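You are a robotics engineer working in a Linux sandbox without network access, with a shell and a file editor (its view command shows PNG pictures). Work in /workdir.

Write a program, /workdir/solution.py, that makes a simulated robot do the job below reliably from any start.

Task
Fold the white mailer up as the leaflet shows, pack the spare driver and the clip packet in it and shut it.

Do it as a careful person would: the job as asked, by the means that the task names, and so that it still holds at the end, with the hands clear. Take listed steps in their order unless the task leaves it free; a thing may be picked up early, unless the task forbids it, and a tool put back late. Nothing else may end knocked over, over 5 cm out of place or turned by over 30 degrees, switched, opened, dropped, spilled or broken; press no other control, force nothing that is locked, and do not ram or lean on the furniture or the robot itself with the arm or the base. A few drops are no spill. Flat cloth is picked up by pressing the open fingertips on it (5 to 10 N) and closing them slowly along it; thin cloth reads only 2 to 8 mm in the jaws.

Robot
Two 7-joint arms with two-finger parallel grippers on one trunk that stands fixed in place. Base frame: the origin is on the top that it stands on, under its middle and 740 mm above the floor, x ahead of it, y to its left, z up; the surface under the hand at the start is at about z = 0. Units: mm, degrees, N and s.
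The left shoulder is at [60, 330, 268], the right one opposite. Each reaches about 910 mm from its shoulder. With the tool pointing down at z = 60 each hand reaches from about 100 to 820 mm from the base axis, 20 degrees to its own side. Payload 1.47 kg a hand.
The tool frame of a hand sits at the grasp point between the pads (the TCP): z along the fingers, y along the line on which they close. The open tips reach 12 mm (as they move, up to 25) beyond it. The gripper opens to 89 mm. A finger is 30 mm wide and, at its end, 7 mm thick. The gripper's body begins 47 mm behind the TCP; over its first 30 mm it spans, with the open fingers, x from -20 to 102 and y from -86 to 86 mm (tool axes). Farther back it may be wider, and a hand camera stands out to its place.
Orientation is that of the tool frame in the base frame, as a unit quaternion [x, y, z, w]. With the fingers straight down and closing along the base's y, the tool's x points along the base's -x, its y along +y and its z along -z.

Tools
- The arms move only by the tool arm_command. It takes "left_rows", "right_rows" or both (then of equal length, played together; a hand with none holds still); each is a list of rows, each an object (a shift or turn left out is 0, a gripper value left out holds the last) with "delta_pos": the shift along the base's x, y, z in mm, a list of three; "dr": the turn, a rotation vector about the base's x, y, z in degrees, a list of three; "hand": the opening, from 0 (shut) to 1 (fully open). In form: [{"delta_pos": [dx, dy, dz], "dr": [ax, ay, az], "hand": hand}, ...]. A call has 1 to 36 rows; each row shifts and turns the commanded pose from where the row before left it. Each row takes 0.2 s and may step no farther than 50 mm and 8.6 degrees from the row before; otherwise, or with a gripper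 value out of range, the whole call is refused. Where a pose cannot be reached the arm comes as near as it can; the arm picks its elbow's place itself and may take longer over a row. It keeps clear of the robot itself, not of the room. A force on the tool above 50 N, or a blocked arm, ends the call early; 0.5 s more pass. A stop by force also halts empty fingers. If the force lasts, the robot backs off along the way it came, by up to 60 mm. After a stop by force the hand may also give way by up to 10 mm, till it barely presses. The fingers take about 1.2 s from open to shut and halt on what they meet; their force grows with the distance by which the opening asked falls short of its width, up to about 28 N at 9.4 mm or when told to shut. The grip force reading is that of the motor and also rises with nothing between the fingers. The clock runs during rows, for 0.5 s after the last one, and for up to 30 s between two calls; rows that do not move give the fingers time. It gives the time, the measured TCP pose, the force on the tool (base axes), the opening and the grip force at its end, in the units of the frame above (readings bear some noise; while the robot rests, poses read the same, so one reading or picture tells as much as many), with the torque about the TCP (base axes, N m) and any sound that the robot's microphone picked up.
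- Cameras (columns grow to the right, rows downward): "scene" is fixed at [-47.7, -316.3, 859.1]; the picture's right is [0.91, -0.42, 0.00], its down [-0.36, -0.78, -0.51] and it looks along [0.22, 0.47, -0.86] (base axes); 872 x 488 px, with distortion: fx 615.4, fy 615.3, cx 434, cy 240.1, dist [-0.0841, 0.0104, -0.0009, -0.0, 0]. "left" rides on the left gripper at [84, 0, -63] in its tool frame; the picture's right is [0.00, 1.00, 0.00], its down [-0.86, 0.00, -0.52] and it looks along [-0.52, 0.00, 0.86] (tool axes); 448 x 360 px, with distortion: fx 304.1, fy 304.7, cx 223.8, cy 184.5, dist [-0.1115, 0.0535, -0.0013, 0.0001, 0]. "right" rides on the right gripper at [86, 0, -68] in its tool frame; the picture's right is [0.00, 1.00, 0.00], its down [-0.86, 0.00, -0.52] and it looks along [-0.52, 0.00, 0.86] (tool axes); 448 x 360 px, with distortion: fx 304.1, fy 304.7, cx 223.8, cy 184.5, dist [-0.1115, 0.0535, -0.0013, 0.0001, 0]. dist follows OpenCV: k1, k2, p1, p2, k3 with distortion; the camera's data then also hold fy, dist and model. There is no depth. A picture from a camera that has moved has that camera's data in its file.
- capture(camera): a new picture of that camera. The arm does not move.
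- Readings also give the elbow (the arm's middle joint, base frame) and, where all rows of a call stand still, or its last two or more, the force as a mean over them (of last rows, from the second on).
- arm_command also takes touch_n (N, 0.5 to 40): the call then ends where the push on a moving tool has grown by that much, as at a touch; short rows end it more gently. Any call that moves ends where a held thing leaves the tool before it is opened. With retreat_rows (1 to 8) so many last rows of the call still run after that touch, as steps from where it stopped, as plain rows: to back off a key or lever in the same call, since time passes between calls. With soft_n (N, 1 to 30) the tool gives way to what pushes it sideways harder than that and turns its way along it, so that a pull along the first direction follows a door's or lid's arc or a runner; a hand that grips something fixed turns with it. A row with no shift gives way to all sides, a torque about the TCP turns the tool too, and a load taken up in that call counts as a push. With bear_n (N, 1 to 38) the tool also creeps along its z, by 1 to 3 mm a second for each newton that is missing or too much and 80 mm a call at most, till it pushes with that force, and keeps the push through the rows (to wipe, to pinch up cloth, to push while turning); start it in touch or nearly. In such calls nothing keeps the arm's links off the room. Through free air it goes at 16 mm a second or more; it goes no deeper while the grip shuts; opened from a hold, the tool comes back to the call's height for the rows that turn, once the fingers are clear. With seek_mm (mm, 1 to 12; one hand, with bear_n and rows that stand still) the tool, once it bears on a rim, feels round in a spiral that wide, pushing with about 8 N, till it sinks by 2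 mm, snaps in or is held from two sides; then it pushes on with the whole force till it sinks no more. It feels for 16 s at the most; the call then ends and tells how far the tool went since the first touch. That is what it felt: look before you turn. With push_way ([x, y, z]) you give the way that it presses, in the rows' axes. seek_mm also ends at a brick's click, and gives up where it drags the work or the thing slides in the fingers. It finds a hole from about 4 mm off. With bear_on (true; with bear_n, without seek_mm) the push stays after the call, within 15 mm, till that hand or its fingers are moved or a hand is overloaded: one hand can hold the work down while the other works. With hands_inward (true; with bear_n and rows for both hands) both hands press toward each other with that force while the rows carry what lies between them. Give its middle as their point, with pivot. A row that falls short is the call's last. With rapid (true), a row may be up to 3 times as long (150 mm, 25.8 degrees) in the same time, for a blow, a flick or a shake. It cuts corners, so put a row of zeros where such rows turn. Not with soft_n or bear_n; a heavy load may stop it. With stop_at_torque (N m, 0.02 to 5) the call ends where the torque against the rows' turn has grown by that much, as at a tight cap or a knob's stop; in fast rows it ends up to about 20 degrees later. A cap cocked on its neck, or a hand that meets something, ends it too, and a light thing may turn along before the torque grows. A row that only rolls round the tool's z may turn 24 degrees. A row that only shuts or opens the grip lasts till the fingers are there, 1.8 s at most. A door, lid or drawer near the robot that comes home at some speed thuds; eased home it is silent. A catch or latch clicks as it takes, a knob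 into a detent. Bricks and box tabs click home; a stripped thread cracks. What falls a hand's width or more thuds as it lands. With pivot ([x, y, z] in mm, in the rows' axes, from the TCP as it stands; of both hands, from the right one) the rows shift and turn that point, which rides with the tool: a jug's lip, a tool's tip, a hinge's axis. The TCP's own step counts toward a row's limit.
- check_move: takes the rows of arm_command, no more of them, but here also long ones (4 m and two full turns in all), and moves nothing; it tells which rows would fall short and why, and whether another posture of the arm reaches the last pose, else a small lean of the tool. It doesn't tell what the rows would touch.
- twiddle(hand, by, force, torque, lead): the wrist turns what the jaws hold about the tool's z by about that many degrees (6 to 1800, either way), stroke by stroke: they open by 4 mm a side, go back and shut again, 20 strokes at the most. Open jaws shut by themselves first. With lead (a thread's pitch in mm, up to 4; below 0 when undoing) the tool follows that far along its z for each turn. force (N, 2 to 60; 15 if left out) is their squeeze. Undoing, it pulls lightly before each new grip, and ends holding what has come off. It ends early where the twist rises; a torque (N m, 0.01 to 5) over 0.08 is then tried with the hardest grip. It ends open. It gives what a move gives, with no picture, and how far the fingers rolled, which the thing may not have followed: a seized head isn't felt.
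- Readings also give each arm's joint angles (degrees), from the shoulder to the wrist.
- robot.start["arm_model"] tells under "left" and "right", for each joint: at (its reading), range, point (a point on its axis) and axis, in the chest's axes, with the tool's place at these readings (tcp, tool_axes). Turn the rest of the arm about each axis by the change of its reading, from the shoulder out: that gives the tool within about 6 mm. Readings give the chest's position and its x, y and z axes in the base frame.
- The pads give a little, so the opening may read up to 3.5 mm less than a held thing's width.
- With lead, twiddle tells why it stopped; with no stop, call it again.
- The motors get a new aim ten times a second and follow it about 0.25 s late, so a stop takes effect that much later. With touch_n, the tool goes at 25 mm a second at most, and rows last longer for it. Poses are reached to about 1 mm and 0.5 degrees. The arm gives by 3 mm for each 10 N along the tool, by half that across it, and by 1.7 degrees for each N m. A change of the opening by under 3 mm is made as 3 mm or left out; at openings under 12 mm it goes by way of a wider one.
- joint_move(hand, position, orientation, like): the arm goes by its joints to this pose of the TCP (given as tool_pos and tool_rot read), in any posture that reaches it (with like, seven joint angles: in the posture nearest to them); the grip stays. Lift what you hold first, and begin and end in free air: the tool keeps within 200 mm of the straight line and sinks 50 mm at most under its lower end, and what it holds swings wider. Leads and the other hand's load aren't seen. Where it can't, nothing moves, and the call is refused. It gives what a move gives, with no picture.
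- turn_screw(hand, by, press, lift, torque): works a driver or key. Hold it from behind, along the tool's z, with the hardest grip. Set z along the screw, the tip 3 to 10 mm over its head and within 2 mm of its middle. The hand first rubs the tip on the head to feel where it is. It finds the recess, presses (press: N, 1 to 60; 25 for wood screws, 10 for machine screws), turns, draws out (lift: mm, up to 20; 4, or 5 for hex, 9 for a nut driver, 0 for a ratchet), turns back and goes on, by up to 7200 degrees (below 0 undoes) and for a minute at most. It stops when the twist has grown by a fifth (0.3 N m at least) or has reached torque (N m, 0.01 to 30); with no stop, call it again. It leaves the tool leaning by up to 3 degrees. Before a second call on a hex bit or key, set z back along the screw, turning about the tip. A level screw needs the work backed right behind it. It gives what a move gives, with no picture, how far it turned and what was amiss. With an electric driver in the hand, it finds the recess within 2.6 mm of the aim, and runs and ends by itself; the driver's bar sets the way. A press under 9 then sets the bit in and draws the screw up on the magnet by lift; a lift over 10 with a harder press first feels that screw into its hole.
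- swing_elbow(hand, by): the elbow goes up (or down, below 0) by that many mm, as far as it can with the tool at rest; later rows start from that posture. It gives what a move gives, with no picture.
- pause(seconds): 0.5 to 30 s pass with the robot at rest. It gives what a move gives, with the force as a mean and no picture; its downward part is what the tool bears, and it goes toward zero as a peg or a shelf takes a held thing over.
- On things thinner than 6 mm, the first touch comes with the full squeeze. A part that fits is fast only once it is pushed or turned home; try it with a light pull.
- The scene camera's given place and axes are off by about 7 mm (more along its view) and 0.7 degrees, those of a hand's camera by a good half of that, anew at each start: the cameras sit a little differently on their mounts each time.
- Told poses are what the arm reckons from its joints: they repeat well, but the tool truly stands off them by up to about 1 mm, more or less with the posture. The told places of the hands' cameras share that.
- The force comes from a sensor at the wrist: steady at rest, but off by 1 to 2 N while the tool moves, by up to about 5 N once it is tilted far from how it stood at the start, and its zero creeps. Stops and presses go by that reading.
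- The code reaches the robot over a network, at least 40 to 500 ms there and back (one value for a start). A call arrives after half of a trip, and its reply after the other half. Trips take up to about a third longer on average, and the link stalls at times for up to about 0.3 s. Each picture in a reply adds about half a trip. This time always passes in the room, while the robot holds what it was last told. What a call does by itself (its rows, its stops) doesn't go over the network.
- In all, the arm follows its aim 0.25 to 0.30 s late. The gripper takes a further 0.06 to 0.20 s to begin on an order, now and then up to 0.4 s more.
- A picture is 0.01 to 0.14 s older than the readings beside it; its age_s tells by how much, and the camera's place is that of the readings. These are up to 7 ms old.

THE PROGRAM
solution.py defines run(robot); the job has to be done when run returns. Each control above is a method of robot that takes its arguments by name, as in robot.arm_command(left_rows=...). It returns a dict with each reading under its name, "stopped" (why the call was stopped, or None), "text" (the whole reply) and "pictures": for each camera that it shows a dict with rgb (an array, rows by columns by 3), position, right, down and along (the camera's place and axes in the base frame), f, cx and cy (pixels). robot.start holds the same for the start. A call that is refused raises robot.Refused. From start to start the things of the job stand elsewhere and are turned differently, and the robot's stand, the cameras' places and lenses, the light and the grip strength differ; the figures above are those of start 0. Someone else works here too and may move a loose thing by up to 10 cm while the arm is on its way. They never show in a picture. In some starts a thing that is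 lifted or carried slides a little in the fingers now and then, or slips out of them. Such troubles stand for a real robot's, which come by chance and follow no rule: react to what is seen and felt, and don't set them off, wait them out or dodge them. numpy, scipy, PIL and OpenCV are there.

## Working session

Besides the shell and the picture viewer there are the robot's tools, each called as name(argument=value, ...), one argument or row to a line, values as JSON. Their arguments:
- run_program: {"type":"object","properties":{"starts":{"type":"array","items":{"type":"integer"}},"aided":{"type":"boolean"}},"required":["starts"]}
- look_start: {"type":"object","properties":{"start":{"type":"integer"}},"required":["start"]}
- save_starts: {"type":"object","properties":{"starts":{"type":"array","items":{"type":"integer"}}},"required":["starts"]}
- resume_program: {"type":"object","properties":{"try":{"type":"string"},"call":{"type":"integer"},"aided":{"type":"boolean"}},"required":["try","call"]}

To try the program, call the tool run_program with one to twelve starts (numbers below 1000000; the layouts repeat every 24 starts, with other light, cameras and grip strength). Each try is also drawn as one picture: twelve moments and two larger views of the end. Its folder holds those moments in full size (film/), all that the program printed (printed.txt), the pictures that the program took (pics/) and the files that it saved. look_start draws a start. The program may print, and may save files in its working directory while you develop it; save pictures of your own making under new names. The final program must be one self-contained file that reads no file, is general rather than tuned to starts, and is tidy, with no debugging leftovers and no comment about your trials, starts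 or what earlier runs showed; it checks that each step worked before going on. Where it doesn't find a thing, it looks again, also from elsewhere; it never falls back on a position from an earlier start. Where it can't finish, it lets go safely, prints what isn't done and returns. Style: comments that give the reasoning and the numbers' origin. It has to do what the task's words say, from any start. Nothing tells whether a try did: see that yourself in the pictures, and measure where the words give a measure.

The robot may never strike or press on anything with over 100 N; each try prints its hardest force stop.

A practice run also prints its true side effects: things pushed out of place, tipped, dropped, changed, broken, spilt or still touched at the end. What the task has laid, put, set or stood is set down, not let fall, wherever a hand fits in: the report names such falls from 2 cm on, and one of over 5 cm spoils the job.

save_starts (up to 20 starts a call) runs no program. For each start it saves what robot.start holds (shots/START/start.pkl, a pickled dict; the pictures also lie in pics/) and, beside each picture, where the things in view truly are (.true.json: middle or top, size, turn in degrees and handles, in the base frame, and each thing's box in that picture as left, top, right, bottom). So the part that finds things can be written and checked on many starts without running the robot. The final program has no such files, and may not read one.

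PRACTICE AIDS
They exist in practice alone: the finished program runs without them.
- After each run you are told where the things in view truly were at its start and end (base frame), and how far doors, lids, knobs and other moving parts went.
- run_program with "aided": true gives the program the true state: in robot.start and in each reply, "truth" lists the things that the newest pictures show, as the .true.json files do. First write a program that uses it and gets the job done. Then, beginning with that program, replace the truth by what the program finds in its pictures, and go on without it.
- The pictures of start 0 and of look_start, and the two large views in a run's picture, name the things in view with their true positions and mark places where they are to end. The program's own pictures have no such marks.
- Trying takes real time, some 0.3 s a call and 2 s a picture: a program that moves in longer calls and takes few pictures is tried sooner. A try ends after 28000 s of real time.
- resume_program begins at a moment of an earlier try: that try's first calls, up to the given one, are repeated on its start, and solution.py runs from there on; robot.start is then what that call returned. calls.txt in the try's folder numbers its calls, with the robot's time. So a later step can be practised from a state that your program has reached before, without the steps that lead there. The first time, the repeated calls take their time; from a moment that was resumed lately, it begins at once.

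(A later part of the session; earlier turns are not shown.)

```bash
cd /workdir && wc -l core.py vision.py scene.py ways.py plan.py hands.py job.py && cat mk.sh && cat job.py
```

```text
   396 core.py
   356 vision.py
   199 scene.py
   234 ways.py
   184 plan.py
   325 hands.py
   413 job.py
  2107 total
#!/bin/bash
# mk.sh final | mk.sh 'python line' ...
cat core.py vision.py scene.py ways.py plan.py hands.py job.py > solution.py
[ "$1" = final ] && exit
cat dbg.py >> solution.py; for l in "$@"; do echo "$l" >> solution.py; done


# ------------------------------------------------------------------ the job

ATTEMPTS = 3


class Job(Worker):
    """The steps of the leaflet. Each begins from what is seen, so that it can be done again if its check fails."""

    def __init__(self, robot):
        super().__init__(robot)
        self.plan = None
        self.near = 1           # the side of the mailer that is nearer to the leaflet
        self.empty = 1          # the side where the next item is to go

    def steps(self):
        driver, clips = self.scene.items
        return [('find the things', self.survey),
                ('draw the blank out', self.fetch),
                ('fold up the back wall', self.fold_back),
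                ('fold up the front wall', self.fold_front),
                ('fold in the first ears', lambda: self.fold_ears(self.near)),
                ('fold in the other ears', lambda: self.fold_ears(-self.near)),
                ('roll the first side wall in', lambda: self.fold_side(self.near, self.hold_ears)),
                ('roll the other side wall in', lambda: self.fold_side(-self.near, self.clamp)),
                ('pack the spare driver', lambda: self.pack(driver)),
                ('pack the clip packet', lambda: self.pack(clips)),
                ('fold in the first wing', lambda: self.fold_wing(self.near)),
                ('fold in the other wing', lambda: self.fold_wing(-self.near)),
                ('fold the tuck flap', lambda: self.fold_tuck(-self.near)),
                ('shut the lid', lambda: self.shut_lid(-self.near))]

    def survey(self):
        """Each hand looks at its end of the table and, from four sides, at the middle."""
        views, central = [], []
        for hand in HANDS:
            self.rise(hand, HIGH + 40)
        for hand in HANDS:
            self.park(hand)
            views.append(self.scene.view(hand))
        for s, hand in SIDE_HAND.items():
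            for x, y, camera in ((270, 120, 90), (280, 40, 0), (230, -60, -90), (270, 0, 180)):
                self.hover(hand, Way(vec(x, -s * y, HIGH + 30), attitude(-s * camera), OPEN))
                views.append(self.scene.view(hand))
            central.append(views[-3])
            self.park(hand)
        self.scene.survey(views, central)
        for item in self.scene.items:
            if not item.frame:
                self.find(item)
        self.plan = choose(plans(self.scene), 'fold the mailer')
        self.near = self.empty = leaflet_side(self.scene, self.plan.work)

    def find_blank(self, *creases):
        views = []
        for view in self.glances(self.mailer.frame.at(0, 110), 3):
            views.append(view)
            if self.scene.track(views, creases):
                return
        raise Trouble('the mailer was not found')

    def put_aside(self, item, route):
        """Move an item if it is in the way or can't be taken for packing where it lies; tells whether it did."""
        scene, places = self.scene, {self.plan.work, *self.plan.sides.values()}
        if (is_aside(scene, item, item.frame.at(0, 0), places, route)
                and any(room > 0.5 for room, _ in packing_grips(scene, item, item.frame, places))):
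            return False
        hand, grip, frame = choose(moves_aside(scene, item, places, route), f'take the {item.name}')
        goal = carried(grip, item.frame, frame)
        with self.in_hand(item, hand, grip), self.trying(hand, goal):
            self.put_down(item, hand, goal)
        item.frame = frame
        return True

    def make_way(self, item, route):
        for _ in range(3):
            if item.doubted:
                self.find(item)
            if not self.put_aside(item, route):
                return
        raise Trouble(f'the {item.name} is still in the way')

    def fetch(self):
        """Bring the flat blank to the staging place, and leave its tuck flap raised as a handle."""
        staging, work = self.plan.staging, self.plan.work
        for _ in range(4):
            route = plan_route(self.scene, staging)
            for item in self.scene.items:
                self.make_way(item, [self.mailer.frame, *route, Frame(*np.mean([staging[:3], work[:3]], axis=0))])
            self.find_blank(*[flap for flap in HANDLES if flap in self.mailer.loose()])
            if self.is_staged():
                return
            self.draw_blank(route)
        raise Trouble('the blank does not come to its place')

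    def is_staged(self):
        blank, staging = self.mailer.frame, self.plan.staging
        return (np.linalg.norm(staging.local(blank.at(0, 0))) < AMPLE and abs(wrap(blank.yaw - staging.yaw)) < 4
                and self.mailer.angles['tuck'] > FLAT + 5)

    def draw_blank(self, route):
        """The fingers slide on flat card as easily as the card on the table, so it is drawn by a raised flap."""
        body = self.body
        flap, hand, planned, holder, route = choose(grips_on_blank(self.scene, route), 'pick up the blank')
        before = self.mailer.frame
        self.park(OTHER[hand])
        ways = drawing_ways(self.mailer, flap, planned, route)
        with self.trying(hand, ways[0]):
            self.hover(hand, *ways)
        with self.trying(OTHER[hand], holder):
            self.hover(OTHER[hand], holder)
            self.hold(OTHER[hand], holder, 25, heading(planned.bearing(0)) * HANDLES[flap].load * 0.3)
        self.look(hand)
        blank = self.mailer.frame
        hinge = planned.moved(before, blank)
        if np.linalg.norm(planned.local(hinge.at(0, 0))) > AMPLE:
            raise Trouble('the blank has been moved')
        self.take_flap(hand, hinge, flap)
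        grip = body.aim[hand].shifted(UP * 6)
        body.go(hand, grip)
        self.park(OTHER[hand])
        body.go(hand, *[carried(grip, blank, frame) for frame in route], speed=100, spin=25)
        self.check_pinched(hand)
        self.mailer.frame = route[-1]
        # The jaws follow the flap as it springs back, or it would push the blank away.
        body.go(hand, carried(hinge.way(28, 0, grip.point[2], 90, width=26), blank, route[-1]), speed=25)

    def fold_back(self):
        """Lift back wall and lid together by the tuck flap, go on to the work place, and crease the wall there.

        A crease that is held for some seconds keeps 0.58 of its angle, so the wall is taken to its stop at 136.
        """
        body, side, work = self.body, self.plan.holder, self.plan.work
        hand, helper, back = SIDE_HAND[-side], SIDE_HAND[side], self.mailer.angles['back']
        if back < 10 and not self.is_staged():
            self.fetch()
        self.park(hand)
        self.hold(helper, *self.sighted(helper, floor_way(self.box(side))), 20)
        box = self.box(side)
        self.hover(hand, *raising_ways(box, work))
        self.take_flap(hand, tuck_frame(box), 'tuck')
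        self.mailer.angles['back'] = 45
        body.go(hand, *[raising_way(box, a) for a in range(8, 89, 8) if a > back], speed=120)
        body.wait(2)
        body.go(hand, *[raising_way(box, a) for a in range(80, 55, -8)], speed=120)
        self.check_pinched(hand)
        del self.holds[helper]
        body.go(helper, body.aim[helper].at_height(60), box.way(130, -12, 160, 0))
        body.go(hand, raising_way(work.side(side), 56), speed=80)
        self.mailer.frame = work
        self.mailer.angles.update(back=56, tuck=34)
        self.hold(helper, *self.sighted(helper, far_pin_way(self.box(side))), 28)
        box = self.box(side)
        body.go(hand, *[raising_way(box, a) for a in range(64, 121, 8)], speed=120)
        body.go(hand, *[raising_way(box, a) for a in (128, 136, 141)], speed=50)
        body.wait(8)
        body.go(hand, *[raising_way(box, a) for a in range(136, 79, -8)], speed=120)
        body.grip(hand, 60)
        self.mailer.angles.update(back=79, tuck=5)
        self.inspect(-side, 0, 'back')
        self.expect('the back wall', 'back', 65)

    def expect(self, what, crease, least):
        if self.mailer.angles[crease] < least:
            raise Trouble(f'{what} stands at only {self.mailer.angles[crease]:.0f} degrees')

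    def fold_front(self):
        """Pick the front wall up by its edge, then push it over to its stop with the side of a finger."""
        body = self.body
        side = choose(((room_at_front(self.scene, self.box(s)), s) for s in (self.near, -self.near)),
                      'raise the front wall')
        hand = SIDE_HAND[-side]
        if self.mailer.angles['front'] < FLAT:
            self.park(hand)
            self.hold(OTHER[hand], *self.sighted(OTHER[hand], brace_way(self.box(side))), 28,
                      heading(self.box(side).bearing(-90)) * 6)
            hinge = hinge_frame(self.box(side), 'front', -32, -90)
            self.hover(hand, edge_way(hinge, WALL + 8, 10))
            self.pry(hand, hinge, 'front')
            self.mailer.angles['front'] = 27
        self.pin(side)
        rise, sweep = front_wall_ways(self.box(side))
        if body.aim[hand].point[2] > 100:
            self.travel(hand, *rise[:2], sweep[-1])
        body.go(hand, *rise, *sweep, speed=50)
        body.wait(5)
        body.go(hand, *sweep[::-1], *rise[:4:-1], rise[5].at_height(80), speed=60)
        self.mailer.angles['front'] = 79
        self.inspect(-side, 0, 'front', 'back')
        self.expect('the front wall', 'front', 62)

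    def fold_ears(self, side):
        body, hand = self.body, SIDE_HAND[side]
        self.hold_front(-side, self.plan.sides[side])
        self.inspect(side, 0, 'back')
        front, back, away = ear_ways(self.box(side), self.mailer.angles['back'])
        self.travel(hand, *front, *back)
        for ways in (front, back):
            body.go(hand, *ways, speed=70)
            body.wait(3)
        body.go(hand, *away, speed=70)
        ears = ('front ear', side), ('back ear', side)
        self.mailer.angles.update(dict.fromkeys(ears, 85), back=62)
        self.inspect(side, 0, 'back', *ears)
        for ear in ears:
            self.expect('an ear', ear, 70)

    def hold_ears(self, side, place):
        """Keep front and back wall upright by pinching both ears of one side."""
        body, hand, leaning = self.body, SIDE_HAND[side], self.mailer.angles['back'] < 73
        if leaning:
            self.hold_front(-side, place)
        above, ear, ears = self.sighted(hand, *[side_way(self.box(side), EAR_X + 0.5, y, z, 30, forward=lean)
                                                for y, z, lean in ((32 * leaning, 85, 0), (32, 29, 0), (1, 27, 8))])
        body.go(hand, above, speed=200)
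        if leaning:
            # Folding the ears has pushed the back wall out; drawn upright once, it stands like the front wall again.
            body.go(hand, ear, speed=50)
            self.pinch(hand)
            box = self.mailer.frame
            body.go(hand, *[swung(body.aim[hand], box.at(0, HALF_WIDTH, CARD / 2), heading(box.yaw) * angle)
                            for angle in (9, 18, 27)], speed=40)
            body.wait(1)
            body.grip(hand, 30)
        body.go(hand, ears, speed=50)
        self.park(OTHER[hand])
        self.mailer.angles.update(front=79, back=79)
        free = body.force(hand)
        body.grip(hand, 0)
        # The walls rest at 79 degrees. The side wall passes between them, and over the ears, if both stand at
        # 84 to 91: for that the ears' tips have to go down by 8.2 mm.
        floor = body.measured(hand).point[2] - 8.2
        for _ in range(14):
            height = body.measured(hand).point[2] - floor
            if height < 0.7:
                break
            self.sink(hand, min(3, height * 0.6), free)
        body.press(hand, -UP * 5, free)
        self.holds[hand] = Hold('ears', lambda: self.release_ears(hand))
        self.mailer.angles.update(front=88, back=88)

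    def release_ears(self, hand):
        self.body.grip(hand, 30)
        self.mailer.angles.update({wall: 79 for wall in ('front', 'back') if wall not in self.mailer.locked})

    def sink(self, hand, depth, free):
        """Go down, giving way to what pushes sideways."""
        step = (self.body.force(hand) - free) * vec(1, 1, 0) / 8 - UP * depth
        self.body.go(hand, self.body.aim[hand].shifted(step), speed=30)

    def crease_side(self, side):
        """Lift a side flap by its end, held upright: that bends all three of its creases the right way."""
        body, hand, flap = self.body, SIDE_HAND[side], ('inner', side)
        hinge = side_frame(self.box(side))
        self.hover(hand, edge_way(hinge, HANDLES[flap].length + 8, 10), *roll_ways(self.box(side)))
        hinge = self.take_flap(hand, hinge, flap, 14)       # so far forward, the hand passes the lid's wing
        arc = [lifted(hinge.way(0, 0, 40, 90), hinge, HANDLES[flap].length, a) for a in range(12, 85, 12)]
        self.mailer.angles.update({('outer', side): 46, ('rim', side): 10, flap: 24})
        body.go(hand, *arc, speed=80)
        body.wait(2)
        body.go(hand, *arc[:2:-1], speed=80)
        self.check_pinched(hand)
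        body.grip(hand, 30)
        body.go(hand, body.aim[hand].at_height(135))

    def latch(self, hand, squeeze, ease=0):
        """Press a rolled side wall down; tells whether its tab clicked. That takes 20 N, and 38 N set the top square.

        It jams on a front or back wall that leans in, so the hand at the ears may `ease` them up by some mm first.
        """
        body, clicks = self.body, self.body.clicks
        if ease and self.holding(OTHER[hand], 'ears'):
            body.go(OTHER[hand], body.aim[OTHER[hand]].shifted(UP * ease * 1.5))       # a third is lost as the arm gives
        body.grip(hand, squeeze)
        for _ in range(12):
            lack = 38 - body.force(hand)[2]
            if lack < 3:
                break
            self.sink(hand, min(3, lack / 3), 0)
        body.wait(3)
        body.go(hand, body.aim[hand].at_height(body.measured(hand).point[2] + 1))
        return body.clicks > clicks

    def fold_side(self, side, steady):
        """Roll a side flap over the ears and press its tab into the slot, while the other hand steadies the box."""
        body, hand, mailer = self.body, SIDE_HAND[side], self.mailer
        creases = outer, _, inner = side_creases(side)
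        if inner not in mailer.locked:
            steady(-side, self.plan.sides[side])
            self.inspect(side, -90, *[crease for crease in (outer, inner) if crease in mailer.loose()])
            rolled = mailer.stance(inner)[0] > 125
            ways = roll_ways(self.box(side), rolled)
            if rolled:
                self.travel(hand, *ways)
            else:
                self.crease_side(side)
            mailer.angles.update(zip(creases, (51, 40, 71)))       # to where it springs back unless it latches
            body.go(hand, *ways, speed=80)
            latched = self.latch(hand, 7) or any(self.latch(hand, 0, ease) for ease in (1.5, 1.5, -4.5))
            if latched:
                mailer.locked |= {*creases, ('front ear', side), ('back ear', side), 'front', 'back'}
                mailer.angles.update(dict.fromkeys(mailer.locked, 90))
            body.grip(hand, 40)
            body.go(hand, body.aim[hand].at_height(60), self.box(side).way(80, -14, 110, -90, width=40))
            if not latched:
                raise Trouble('the tab of the side wall did not click home')
        self.park(OTHER[hand])
        self.inspect(side, -90)

    def is_packed(self, item, side):
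        self.park(SIDE_HAND[-side])
        place = item.place_in(self.inspect(side, -90), self.mailer.frame)
        if place is not None:
            item.frame, self.empty = None, -1 if place > 0 else 1
        return place is not None

    def pack(self, item):
        scene, body = self.scene, self.body
        if item.doubted and self.is_packed(item, -self.near):       # it has slipped out of the jaws over the box
            return
        item.doubted = True
        self.make_way(item, [])
        hand, camera = choose(packing_grips(scene, item, item.frame, [self.mailer.frame]), f'take the {item.name}')
        with self.in_hand(item, hand, item_way(item.frame, item.size, camera)):
            self.carry(item, hand, *packing_ways(self.box(self.empty), item.size))
            self.look(hand)
            self.set_down(item, hand, *packing_ways(self.box(self.empty), item.size), 6)
        body.go(hand, body.aim[hand].shifted(-body.aim[hand].rot[:, 2] * 75), speed=80)
        if not self.is_packed(item, 1 if hand == SIDE_HAND[1] else -1):
            raise Trouble(f'the {item.name} is not seen in the box')

    def fold_wing(self, side):
        """Fold a wing flat against the lid for a second; it springs back to 96 degrees."""
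        body, hand = self.body, SIDE_HAND[side]
        self.clamp(-side, self.plan.sides[side])
        self.inspect(side, 0)
        box = self.box(side)
        ways = wing_ways(box)
        self.travel(hand, *ways)
        body.go(hand, *ways[1:], speed=80)
        body.grip(hand, 0)
        body.wait(1)
        body.go(hand, *[box.way(x, y, z, 0, 0, 33, width, pad=-90)
                        for x, y, z, width in ((57, 28, 124, 30), (80, 16, 120, 44), (130, 16, 120, 44))], speed=80)
        self.mailer.angles['wing', side] = 96
        self.inspect(side, 0, ('wing', side))
        self.expect('the wing', ('wing', side), 87)

    def fold_tuck(self, side):
        body, hand = self.body, SIDE_HAND[side]
        self.clamp(-side, self.plan.sides[side])
        box = self.box(side)
        # The lid gives way backward, as the hand can't lean over far enough by itself.
        bend = [tuck_way(box, -25 * t, 78 * t) for t in (0.25, 0.5, 0.75, 1)]
        self.travel(hand, tuck_way(box, 0, self.mailer.angles['tuck'], 60), *bend, *itertools.chain(*closing_ways(box)))
        self.pinch(hand)
        body.go(hand, *bend, speed=60)
        body.wait(5)
        body.go(hand, tuck_way(box, -14, 62), tuck_way(box, -4, 45), speed=60)
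        body.grip(hand, 66)
        body.go(hand, box.way(44, 32, 185, 180, width=66), box.way(44, 32, 228, 180, width=66))
        self.mailer.angles['tuck'] = 35

    def shut_lid(self, side):
        body, hand = self.body, SIDE_HAND[side]
        if self.mailer.angles['lid'] > 15:
            raise Trouble('the lid is too far down to be led in again')
        self.clamp(-side, self.plan.sides[side])
        box = self.box(side)
        sweep, lead, home = closing_ways(box)
        if not self.is_low(hand):
            self.travel(hand, *sweep, *lead, *home)
        body.go(hand, *sweep[:3], speed=80)
        free = body.force(hand)
        body.go(hand, *sweep[3:], speed=50)
        self.park(OTHER[hand])
        self.mailer.angles.update(lid=36, tuck=65)      # to where they spring back unless the flap goes in
        body.go(hand, *lead[:-2], speed=50)
        if body.touches(hand, lead[-2:], 7):
            raise Trouble('the tuck flap has come down on the front wall')
        body.go(hand, *home, speed=50)
        body.push(hand, -UP, 12, 12, free)
        body.wait(5)
        height = body.measured(hand).point[2]
        body.go(hand, body.aim[hand].at_height(150))
        self.mailer.angles.update(lid=90, tuck=90)
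        view = self.inspect(side, 0)
        # With the flap outside, the lid stops 6 mm short and springs half open again, so that the flap juts out.
        if height > WALL + CARD or view.bare(self.box(side).place(np.linspace((-40, -66, 112), (40, -66, 112)))) < 0.5:
            raise Trouble('the lid does not stay shut')

    def attempt(self, name, step):
        """Try a step a few times. Before it is repeated, see where the mailer and the creases that it bent are."""
        before = dict(self.mailer.angles)
        for count in range(ATTEMPTS):
            try:
                if count:
                    self.let_go()
                if count and self.plan:
                    self.find_blank(*[c for c in self.mailer.loose() if abs(self.mailer.angles[c] - before[c]) > 5])
                step()
                return True
            except Trouble as trouble:
                print(f'Could not {name}: {trouble}.')
        return False


def run(robot):
    job = Job(robot)
    undone = [name for name, _ in itertools.dropwhile(lambda step: job.attempt(*step), job.steps())]
    job.let_go()
    print('Not done: ' + ', '.join(undone) + '.' if undone else 'The mailer is packed and shut.')
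```

```bash
cd /workdir && cat hands.py && cat ways.py
```

```text
# ------------------------------------------------------------------ handling

Hold = namedtuple('Hold', 'name end')       # what a hand holds, and what it has to do before it can rise


class Worker:
    """The skills that the steps share: getting about, looking, holding down, picking up."""

    def __init__(self, robot):
        self.body = Body(robot)
        self.scene = Scene(self.body)
        self.mailer = self.scene.mailer
        self.holds = {}

    def box(self, side):
        return self.mailer.frame.side(side)

    # -------------------------------------------------------------- getting about

    def is_low(self, hand, high=HIGH):
        return self.body.aim[hand].point[2] < high - 15

    def rise(self, hand, high=HIGH):
        if hand in self.holds:
            self.holds.pop(hand).end()
        if self.is_low(hand, high):
            self.body.go(hand, self.body.aim[hand].at_height(high), speed=220)

    def posture(self, hand, ways):
        _, joints, swept = self.scene.posture(hand, ways, np.vstack([MAST, self.body.balls(OTHER[hand])]))
        if joints is None or self.scene.leaflet_gap(np.vstack(swept)) < -AMPLE:
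            raise Barred(f'the {hand} arm has no room or reach')
        return joints

    def obstacles(self, hand):
        return np.vstack([MAST, self.body.balls(OTHER[hand]), *([self.scene.mailer_balls()] if self.mailer.frame else [])])

    def swing(self, hand, way, joints):
        """The robot refuses a way that it finds too tight; then another is tried."""
        body = self.body
        for attempt in range(5):
            route = self.scene.swing_route(hand, body.joints(hand), joints, self.obstacles(hand), attempt)
            with contextlib.suppress(Barred):
                for via in route[:-1]:
                    body.swing(hand, body.arm[hand].way(via, 0), via)
                return body.swing(hand, way, joints)
        raise Barred(f'the robot finds no way for its {hand} arm')

    @contextlib.contextmanager
    def trying(self, hand, way):
        """If a hand doesn't get to a waypoint that was chosen among others, rule that out for the next attempt."""
        try:
            yield
        except (Barred, Stopped):
            self.scene.failed[hand].append(way)
            raise

    def hover(self, hand, way, *later):
        """Go high above a waypoint, in a posture that also serves for the later ones."""
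        self.rise(hand)
        if self.body.aim[hand].width > way.width + 1:
            self.body.grip(hand, way.width)
        ways = [*approach(way), *later]
        self.swing(hand, ways[0], self.posture(hand, ways))
        if self.body.aim[hand].width < way.width - 1:
            self.body.grip(hand, way.width)

    def travel(self, hand, way, *later):
        self.hover(hand, way, *later)
        self.body.go(hand, way, speed=200)

    def sighted(self, hand, *ways):
        """Go above waypoints at the mailer and look; gives them for where the mailer is now."""
        for _ in range(3):
            self.hover(hand, *ways)
            before, point = self.mailer.frame, ways[0].point
            self.look(hand)
            ways = [carried(way, before, self.mailer.frame) for way in ways]
            if np.linalg.norm(ways[0].point - point) < AMPLE:
                return ways
        raise Trouble('the mailer does not keep its place')

    def park(self, hand):
        if np.linalg.norm(self.body.aim[hand].point - parked(hand).point) > 1:
            self.hover(hand, parked(hand))

    def let_go(self):
        """Get both hands clear from wherever a step was broken off, the one that holds the mailer last."""
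        for hand in sorted(HANDS, key=lambda h: h in self.holds):
            with contextlib.suppress(Trouble):
                aim = self.body.aim[hand]
                if hand not in self.holds and self.is_low(hand):
                    self.body.grip(hand, min(OPEN, self.body.width(hand) + 16))
                    self.body.go(hand, self.body.aim[hand].shifted(-aim.rot[:, 2] * 45), speed=50)
            with contextlib.suppress(Trouble):
                self.rise(hand)
        for hand in HANDS * 2:      # one may have to make way before the other can go
            with contextlib.suppress(Trouble):
                self.park(hand)

    # -------------------------------------------------------------- looking

    def glances(self, target, count):
        """Yields views of a point on the table from up to `count` sides."""
        for hand, way in itertools.islice(viewpoints(self.scene, target), count):
            self.park(OTHER[hand])
            self.hover(hand, way)
            yield self.scene.view(hand)

    def find(self, item):
        """Look for an item where it was last seen, then all over the table."""
        targets = [vec(x, s * y, 0) for x, y in ((280, 170), (30, 190), (300, 460), (60, 560), (480, 200))
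                   for s in (1, -1)]
        if item.frame:
            last = item.frame.at(0, 0)
            targets = sorted([last, *targets], key=lambda target: np.linalg.norm(target - last))
        for count, target in itertools.product((1, 3), targets):
            if self.scene.table_margin(target) > -60:
                if any(self.scene.spot(item, [view]) for view in self.glances(target, count)):
                    return
        raise Trouble(f'the {item.name} was not found')

    def look(self, hand, *creases):
        """Measure the mailer's place and some of its creases from where a hand is."""
        view = self.scene.view(hand)
        if not self.scene.track([view], creases):
            raise Trouble('the mailer is not as expected')
        return view

    def inspect(self, side, camera, *creases):
        """The same from above, with the camera beside the mailer (0) or before it (-90)."""
        hand, box = SIDE_HAND[side], self.box(side)
        self.hover(hand, box.way(*((95, 0) if camera == 0 else (60, -15)), HIGH, camera, width=OPEN))
        return self.look(hand, *creases)

    # -------------------------------------------------------------- holding

    def holding(self, hand, name):
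        return hand in self.holds and self.holds[hand].name == name

    def hold(self, hand, way, newtons, brace=0, name='down'):
        """From above, press fingertips on flat card; `brace` is a sideways force against the push that is to come."""
        body = self.body
        body.go(hand, over(way, CARD + 8), speed=200)
        free = body.force(hand)
        self.holds[hand] = Hold(name, lambda: None)
        body.go(hand, body.aim[hand].shifted(-UP * 10), speed=20)
        if not body.push(hand, -UP, newtons * 0.8, 30, free):
            raise Trouble('the holding hand found no table')
        body.press(hand, brace - UP * newtons, free)

    def pin(self, side):
        """Spread fingertips curl up under more than about 30 N, so they press with less."""
        hand = SIDE_HAND[side]
        if not self.holding(hand, 'pin'):
            self.hold(hand, *self.sighted(hand, pin_way(self.box(side))), 24, name='pin')

    def take_wall(self, side, name, layers, camera, grip_ways):
        """Grip a wall of the box along its `grip_ways`, the last of which leads out from under the other hand."""
        body, hand = self.body, SIDE_HAND[side]
        self.inspect(side, camera)
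        above, *ways, _ = grip_ways(self.box(side))
        self.travel(hand, above, *ways)
        body.go(hand, *ways, touch_n=10)

        def end():
            first, *_, last = grip_ways(self.box(side))
            body.grip(hand, 30)
            body.go(hand, *([first, last] if self.is_low(OTHER[hand]) else [first]), speed=100)

        self.holds[hand] = Hold(name, end)
        if abs(body.grip(hand, 0) / CARD - layers) > 0.5 * layers:
            raise Trouble(f'the {name} is not in the jaws')

    def drag(self, hand, place):
        """Bring the box, which this hand alone holds, to a place."""
        ways = [carried(self.body.aim[hand], self.mailer.frame, frame) for frame in plan_route(self.scene, place)]
        self.body.go(hand, *ways, speed=60, spin=20)
        self.mailer.frame = place

    def hold_front(self, side, place):
        """Hold the box at a place by its front wall. The other hand keeps it down while that wall is set upright."""
        hand = SIDE_HAND[side]
        if not self.holding(hand, 'front wall'):
            if not self.holding(OTHER[hand], 'front wall'):
                self.park(hand)
                self.pin(-side)
            self.take_wall(side, 'front wall', 1, 0, front_grip_ways)
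            self.mailer.angles['front'] = 90
        self.park(OTHER[hand])
        self.drag(hand, place)

    def clamp(self, side, place):
        """Hold the box at a place by a finished side wall, which is three layers thick."""
        hand = SIDE_HAND[side]
        if not self.holding(hand, 'side wall'):
            self.park(OTHER[hand])
            self.take_wall(side, 'side wall', 3, -90, clamp_ways)
            self.drag(hand, place)

    # -------------------------------------------------------------- flaps

    def catch_edge(self, hand, hinge, flap, free, bearing):
        """Slide up to a flap and push on its edge. The rounded fingertip must bear on the table, or it rides up."""
        body, length, load = self.body, HANDLES[flap].length, HANDLES[flap].load
        inward = -heading(hinge.bearing(0))
        body.go(hand, edge_way(hinge, length + 8, 6), edge_way(hinge, length + 8, 0), speed=20)
        body.push(hand, -UP, bearing, 10, free)
        table = body.measured(hand).point[2]
        body.go(hand, body.aim[hand].shifted(inward * 8), speed=30)
        friction = 0.7 * (body.force(hand) - free)[2]
        line = inward
        if self.holding(OTHER[hand], 'down'):       # push toward the other hand's fingertips, or the card turns on them
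            line = (body.aim[OTHER[hand]].point - body.aim[hand].point) * vec(1, 1, 0)
        return (body.push(hand, inward, 3 + max(1, friction), 10, free) and body.measured(hand).point[2] < table + 2.2
                and body.press(hand, line * load / (line @ inward) - UP, free, 4) @ inward > load * 0.6)

    def pry(self, hand, hinge, flap):
        """From above its edge, lift a flap by pushing on that edge and rising; gives the crease's frame as felt."""
        body, length = self.body, HANDLES[flap].length

        def back_of(way):
            return hinge.local(way.point) - vec(FINGER, 0, 0)

        body.go(hand, edge_way(hinge, length + 8, 10), speed=200)
        free = body.force(hand)
        if not any(self.catch_edge(hand, hinge, flap, free, bearing) for bearing in (4, 7)):
            raise Trouble('the edge of the flap was not felt')
        crease = back_of(body.measured(hand))[0] - length
        radius = back_of(body.aim[hand])[0] - crease       # less than the flap's length: that keeps up the push
        body.go(hand, *[lifted(body.aim[hand], hinge, radius, angle) for angle in range(10, 61, 10)], speed=60)
        self.mailer.angles[flap] = 27
        hinge = hinge.shifted(crease, 0)
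        body.go(hand, edge_way(hinge, length * 0.75, length * 0.8), edge_way(hinge, length + 8, length * 0.6),
                edge_way(hinge, length + 8, length + 5), speed=60)
        return hinge

    def take_flap(self, hand, hinge, flap, aside=0):
        """From above, pinch a flap upright, `aside` from where a flat one is picked up; gives the frame there."""
        body, length = self.body, HANDLES[flap].length
        slope, lift = self.mailer.stance(flap)
        if slope < FLAT:
            hinge = self.pry(hand, hinge, flap)
        hinge = hinge.shifted(0, aside)
        ways = [way.shifted(lift) for way in straddle_ways(hinge, length, slope)]
        body.go(hand, ways[0].at_height(body.aim[hand].point[2]), ways[0])
        body.go(hand, *ways[1:], speed=60)
        self.mailer.angles[flap] = 45
        self.pinch(hand)
        return hinge

    def pinch(self, hand):
        self.body.grip(hand, 0)
        self.check_pinched(hand)

    def check_pinched(self, hand):
        if not CARD / 2 < self.body.width(hand) < 2.5 * CARD:
            raise Trouble('the flap is not in the jaws')

    # -------------------------------------------------------------- items

    def pick(self, item, hand, way):
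        """Take an item, with a look from just above it and another from astride it; 7 mm of squeeze make 20 N."""
        body, wide = self.body, way.opened(min(OPEN, way.width + 30))
        self.travel(hand, wide.shifted(UP * 45), wide)
        self.check_unmoved(item, hand)
        body.go(hand, wide.shifted(UP * 22))
        body.go(hand, wide, touch_n=8)
        self.check_unmoved(item, hand)
        body.grip(hand, way.width - 7)
        self.check_held(item, hand, way)

    def check_unmoved(self, item, hand):
        if not item.lies_in(self.scene.view(hand)):
            raise Trouble(f'the {item.name} has been moved')

    def check_held(self, item, hand, way):
        if abs(self.body.width(hand) - way.width) > 4.5:
            raise Trouble(f'the {item.name} is not in the jaws')

    def carry(self, item, hand, *ways):
        """Bring the item in the hand over the first waypoint, at the least height at which the way is free."""
        body = self.body
        for high in (100, 160, HIGH):
            path = [*approach(ways[0], high), *ways[1:]]
            begin = body.arm[hand].solve(body.aim[hand].at_height(high), body.joints(hand))
            end = self.posture(hand, path)
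            if begin is not None and self.scene.swings_clear(hand, begin, end, self.obstacles(hand), AMPLE):
                break
        self.rise(hand, high)
        self.check_held(item, hand, ways[0])
        self.swing(hand, path[0], end)
        self.check_held(item, hand, ways[0])

    def set_down(self, item, hand, above, way, clear):
        """Lower the item in the hand until it stands, which should be at `way`, and open the jaws by `clear`."""
        body = self.body
        above, low = [pose.opened(body.aim[hand].width) for pose in (above, way)]
        body.go(hand, above)
        if not body.touches(hand, [low.shifted(UP * 14)], 7):
            body.touches(hand, [low.shifted(-UP * 3)], 4)
        self.check_held(item, hand, way)
        if body.measured(hand).point[2] > low.point[2] + 28:
            raise Trouble(f'the {item.name} has met something on its way down')
        body.grip(hand, min(OPEN, way.width + clear))

    @contextlib.contextmanager
    def in_hand(self, item, hand, grip):
        """Take an item; if what follows fails while it is still held, put it back."""
        item.doubted = True
        self.park(OTHER[hand])
        with self.trying(hand, grip):
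            self.pick(item, hand, grip)
        try:
            yield
        except Trouble:
            if self.body.width(hand) > grip.width - 4.5:
                self.put_down(item, hand, grip)
            raise

    def put_down(self, item, hand, way):
        self.carry(item, hand, way.shifted(UP * 40), way)
        self.set_down(item, hand, way.shifted(UP * 40), way, 30)


# ------------------------------------------------------------------ the motions
# All are told in the frame of the mailer, with x toward the side of the hand that makes them, or in the frame
# of a crease. The numbers follow from the sizes of the panels and of a finger (30 wide, 6.5 thick).

FINGER = 6.5
PINCH = 28              # a flap is pinched this far from its crease
FLAT = 20               # a flap that stands lower than this many degrees has no room for a finger under it
SIDE_HAND = {1: 'right', -1: 'left'}

# Flaps whose free edge can be picked up: middle of the crease; azimuth and length of the flap; the push on the
# edge at which friction lifts it against the crease; places along the crease that have a straight edge; and how
# far behind the crease the blank may be held down without another crease giving way first.
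Handle = namedtuple('Handle', 'x y out length load offsets behind')
HANDLES = {'tuck': Handle(0, HALF_WIDTH + WALL + LID, 90, TUCK, 14, (0, 30, -30), (76,)),
           ('inner', 1): Handle(151, 0, 0, 65, 6, (0,), (90, 140, 190)),
           ('inner', -1): Handle(-151, 0, 180, 65, 6, (0,), (90, 140, 190)),
           'front': Handle(0, -HALF_WIDTH, -90, WALL, 14, (32, -32, 60, -60), (70,))}


def over(way, z):
    """The waypoint raised so that the lowest corner of its fingers is at height z."""
    drop = abs(way.rot[2, 0]) * 15 + abs(way.rot[2, 1]) * (way.width / 2 + FINGER)
    return way.by(0).at_height(z + drop)


def swung(way, pivot, rotvec):
    """The waypoint turned about an axis through `pivot`."""
    return way._replace(point=pivot + turn(rotvec) @ (way.point - pivot), rot=turn(rotvec) @ way.rot)


def carried(way, old, new):
    """Where a hand that holds a thing has to be for it to go from one frame to another."""
    old, new = old.side(1), new.side(1)
    return way._replace(point=new.place(old.local(way.point)), rot=turn(UP * (new.yaw - old.yaw)) @ way.rot)


def hinge_frame(box, flap, along=0, camera=90):
    """Frame on a flap's crease: x out along the flap, y toward the camera, which is `camera` degrees from there."""
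    x, y, out = HANDLES[flap][:3]
    place = box.at(*(vec(x, y, 0) + heading(out + 90) * along))[:2]
    if camera * box.mirror > 0:
        return Frame(*place, box.bearing(out), 1)
    return Frame(*place, box.bearing(out) - 180, -1)


def edge_way(hinge, out, z):
    """Shut fingers with their back `out` from the crease, leaning in a little so as to catch a 3 mm edge."""
    return hinge.way(out + FINGER, 0, z, 90, 180, 1.5)


def straddle_ways(hinge, length, angle=0):
    """One finger stays behind the crease while the other scoops up a flap that stands at about `angle`."""
    angle = max(0, angle - 10)
    out = length * cos(angle) + 6
    sweep = [(length * cos(a) + 1, length * sin(a) - 11) for a in (20, 34, 48) if a > angle]
    return [hinge.way(x, 0, z, 90, width=x + 10, pad=0)
            for x, z in ((out, length + 5), (out, max(8, length * sin(angle) - 14)), *sweep, (10, length - 27))]


def lifted(way, hinge, radius, angle):
    """The hand that holds a flap upright while the panel before it, `radius` long, rises to that angle."""
    return way.shifted(radius * (heading(hinge.bearing(0)) * (cos(angle) - 1) + UP * sin(angle)))


def tuck_frame(box):
    """On the crease of the tuck flap, for the hand that comes from the far side."""
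    return hinge_frame(box, 'tuck', 30)


def side_frame(box):
    """On the last crease of a side flap."""
    return hinge_frame(box, ('inner', 1), camera=-90)


def raising_way(box, angle):
    """Holds the tuck flap with back wall and lid in line at that angle; past the vertical the hand leans along."""
    hinge = tuck_frame(box)
    way = lifted(hinge.way(-0.1 * max(0, angle - 90), 0, PINCH + 6, 90), hinge, WALL + LID, angle)
    return swung(way, way.point - UP * PINCH, heading(box.yaw) * max(0, angle - 104) / 2)


def raising_ways(box, work):
    """The main poses of that hand; the last two are at the work place."""
    return [*straddle_ways(tuck_frame(box), TUCK, 50), raising_way(box, 45), raising_way(box, 88),
            *[raising_way(work.side(box.mirror), angle) for angle in (56, 141)]]


def floor_way(box):
    """Holds the floor down, clear of the rising back wall and its ear."""
    return box.way(66, -12, 0, 0, 20, 5)


def brace_way(box):
    """Holds the floor down in line with the far hand's push on the edge of the front wall."""
    return box.way(-30, 6, 0, 5, 30, 16)


def pin_way(box):
    """Holds the flat side flap down with the fingers apart, so that the mailer can't turn about them."""
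    return box.way(150, -3, 0, 0, width=40)


def far_pin_way(box):
    """The same with shut fingers, and so far out that the wing of the lid passes."""
    return box.way(168, -3, 0, 0, 0, 10)


def front_wall_ways(box):
    """Raise the front wall with the back of a finger, and push it over.

    The finger rises a little faster than the wall's edge: else friction would jam the edge on it.
    """
    def at(out, z):
        return box.way(-20, -HALF_WIDTH - out - FINGER - CARD / 2, z, 180)

    rise = [at(WALL * cos(a), WALL * sin(a) - overlap) for a, overlap in (
        (18, 15), (30, 13), (42, 11), (54, 10), (70, 9), (90, 9))]
    return [at(WALL + 8, 80), at(WALL + 8, 5), *rise], [at(50 * cos(a), CARD + 50 * sin(a)) for a in range(90, 143, 13)]


def front_grip_ways(box):
    """Over the front wall, astride it even if it leans out by 40 degrees, setting it upright, and away."""
    return [box.way(x, y - HALF_WIDTH, z, 0, 0, 15, width, pad=90)
            for x, y, z, width in ((52, 12, 80, 60), (52, 12, 36, 60), (52, 5, 36, 10), (150, 0, 110, 30))]


def ear_ways(box, back):
    """Fold the front ear, hook the back ear forward, fold it. `back` is the angle of the back wall.

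    Both are pushed to about 150 degrees and spring back to 85. Only one finger of the open hand goes behind the
    back ear, since the lid's wing is in the way of the rest.
    """
    def at(x, y, z=21, lean=0):
        return box.way(x, y, z, 0, 90, lean, pad=90)

    behind = np.interp(back, (58, 79), (84, 70))
    front = [at(x, y, 24) for x, y in ((126, -74), (126, -40), (116, -28), (96, -20), (70, -16), (46, -20))]
    hook = [over(box.way(x, y, 0, 0, 0, lean, 84, pad=90), 6) for x, y, lean in (
        (155, 20, 20), (155, behind, 20), (129, behind, 20), (127, 38, 20), (108, 16, 5), (150, 16, 5))]
    rear = [at(x, y, lean=10) for x, y in ((142, 0), (142, 38), (122, 33), (108, 25), (94, 21), (70, 19), (46, 24))]
    return (front, [at(70, -14), at(104, -16), at(150, -16), *hook, *rear],
            [at(70, 16, lean=6), at(104, 16), at(150, 16)])


def side_way(box, x, y, z, width=0, out=0, forward=18, pad=None):
    """Camera to the front, jaws across a side wall; the wrist leans outward and, to clear the lid, forward."""
    way = box.way(x, y, z, -90, -90, forward, width, pad)
    return way._replace(rot=turn(heading(box.bearing(0) + 90) * out) @ way.rot)


def roll_ways(box, rolled=False):
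    """The inner finger rolls the side flap up and over the ears; the outer one ends behind the wall.

    A flap that has been `rolled` before hangs over the ears, and the outer finger has to bring it upright first.
    """
    def arc(angle, *more):
        return 90 + 84 * cos(angle), 4 + 84 * sin(angle), *more

    def ways(pad, *poses):
        return [side_way(box, x, 22, *more, pad=pad) for x, *more in poses]

    if rolled:
        up = ways(0, (150, 135, 52, 20), (150, 60, 52, 30), (135, 45, 52, 30), (92, 48, 52, 16))
    else:
        up = ways(180, (180, 135, 30), (180, 60, 30), *[arc(a, 30) for a in (45, 58, 70, 82)], arc(94, 34, 4),
                  arc(108, 44, 8), arc(122, 54, 12))
    return (up + ways(180, (42, 61, 52, 10, 22), (47, 48, 40, 4, 28))
            + ways(0, (86, 38, 32, 0, 30), (85.5, 33, 22, 0, 30), (85.5, 28, 11, 0, 30)))


def clamp_ways(box):
    """Over a finished side wall, astride it, and out from under the other hand."""
    return [side_way(box, x, y, z, 30, forward=lean) for x, y, z, lean in (
        (EAR_X, -32, 86, 26), (EAR_X, -8, 37, 26), (200, -38, 110, 10))]


def wing_ways(box):
    """The front finger stays before the lid while the other brings the wing round; then they pinch it flat."""
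    return [box.way(x, y, z, 0, 0, 33, width, pad=-90) for x, y, z, width in (
        (122, 78, 110, 14), (122, 40, 110, 14), (116, 26, 110, 30), (100, 17, 112, 46), (78, 16, 118, 46),
        (58, 20, 124, 40), (57, 40, 124, 14))]


def lid_point(lid, tuck, along, off=0):
    """y and z of a point on the lid (`along` < 0) or the tuck flap, from their crease, `off` outside its middle."""
    def toward(angle):
        return vec(-sin(angle), cos(angle))

    slope = lid + (tuck if along > 0 else 0)
    return vec(HALF_WIDTH, WALL + CARD / 2) + LID * toward(lid) + along * toward(slope) + off * toward(slope - 90)


def tuck_way(box, lid, tuck, width=0):
    """Pinches the tuck flap from its free edge, with the lid and the flap at these angles."""
    return box.way(44, *lid_point(lid, tuck, PINCH), 180, -90, lid + tuck, width)


def closing_ways(box):
    """Sweep the tuck flap down; astride it and the lid, lead it to the front wall and in behind it; push the lid home.

    The flap must be bent by over 107 degrees when it passes the wall, and at 115 it meets the wings. The hand's arc
    lies 2.5 mm too far back: that only shifts the loose box, whereas too far forward the flap would open.
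    """
    def astride(lid, tuck, front, rear=0, width=0):
        tip = lid_point(lid, tuck, front, CARD / 2)
        span = lid_point(lid, tuck, -rear, CARD / 2) - tip if rear else vec(width, 0)
        return box.way(20, tip[0] + 2.5, tip[1], 180, -90, azimuth(span), np.linalg.norm(span), pad=-90)

    sweep = [box.way(20, y, z, 180, width=50, pad=-90) for y, z in ((85, 228), (85, 184), (24, 184))]
    sweep += [astride(*pose, width=width) for *pose, width in (
        (0, 65, 41, 56), (0, 85, 40, 56), (0, 100, 38, 50), (2, 114, 36, 40))]
    lead = [astride(lid, 117, 30, rear) for lid, rear in ((10, 24), (22, 30), (36, 35), (48, 36), (56, 36), (64, 36))]
    home = [astride(*pose) for pose in ((69, 116, 29, 37), (75, 113, 20, 42), (80, 105, 12, 46))]
    home += [box.way(20, *lid_point(lid, 0, -rear, CARD / 2), 180, -90, lean, width, pad=90)
             for lid, rear, width, lean in ((82, 42, 50, -10), (84, 32, 10, -10), (88, 28, 10, -2))]
    return sweep, lead, home


PACKING_LEAN = 14       # the wrist leans forward by this much in the box, so an item is taken with the same lean


def item_way(frame, size, camera, lean=PACKING_LEAN):
    """Jaws on an item, 10 mm below its top: on its long sides (camera 0 or 180) or on its ends."""
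    return frame.way(0, 0, max(size[2] - 10, 2 + 15 * abs(sin(lean))), camera, camera, lean,
                     size[0] if camera % 180 else size[1])


def packing_ways(box, size):
    """Over the box and in it, with 8 mm from the middle left for the inner finger; the knuckles lean off the wall."""
    low = side_way(box, 28, 2, size[2] - 10 + CARD + size[1] / 2 * sin(8), size[1], -8, PACKING_LEAN)
    low = low.shifted(heading(box.bearing(0)) * (39 - size[1]) / 2)
    return [low._replace(point=box.at(18, 2, 68 + size[2])), low]
```

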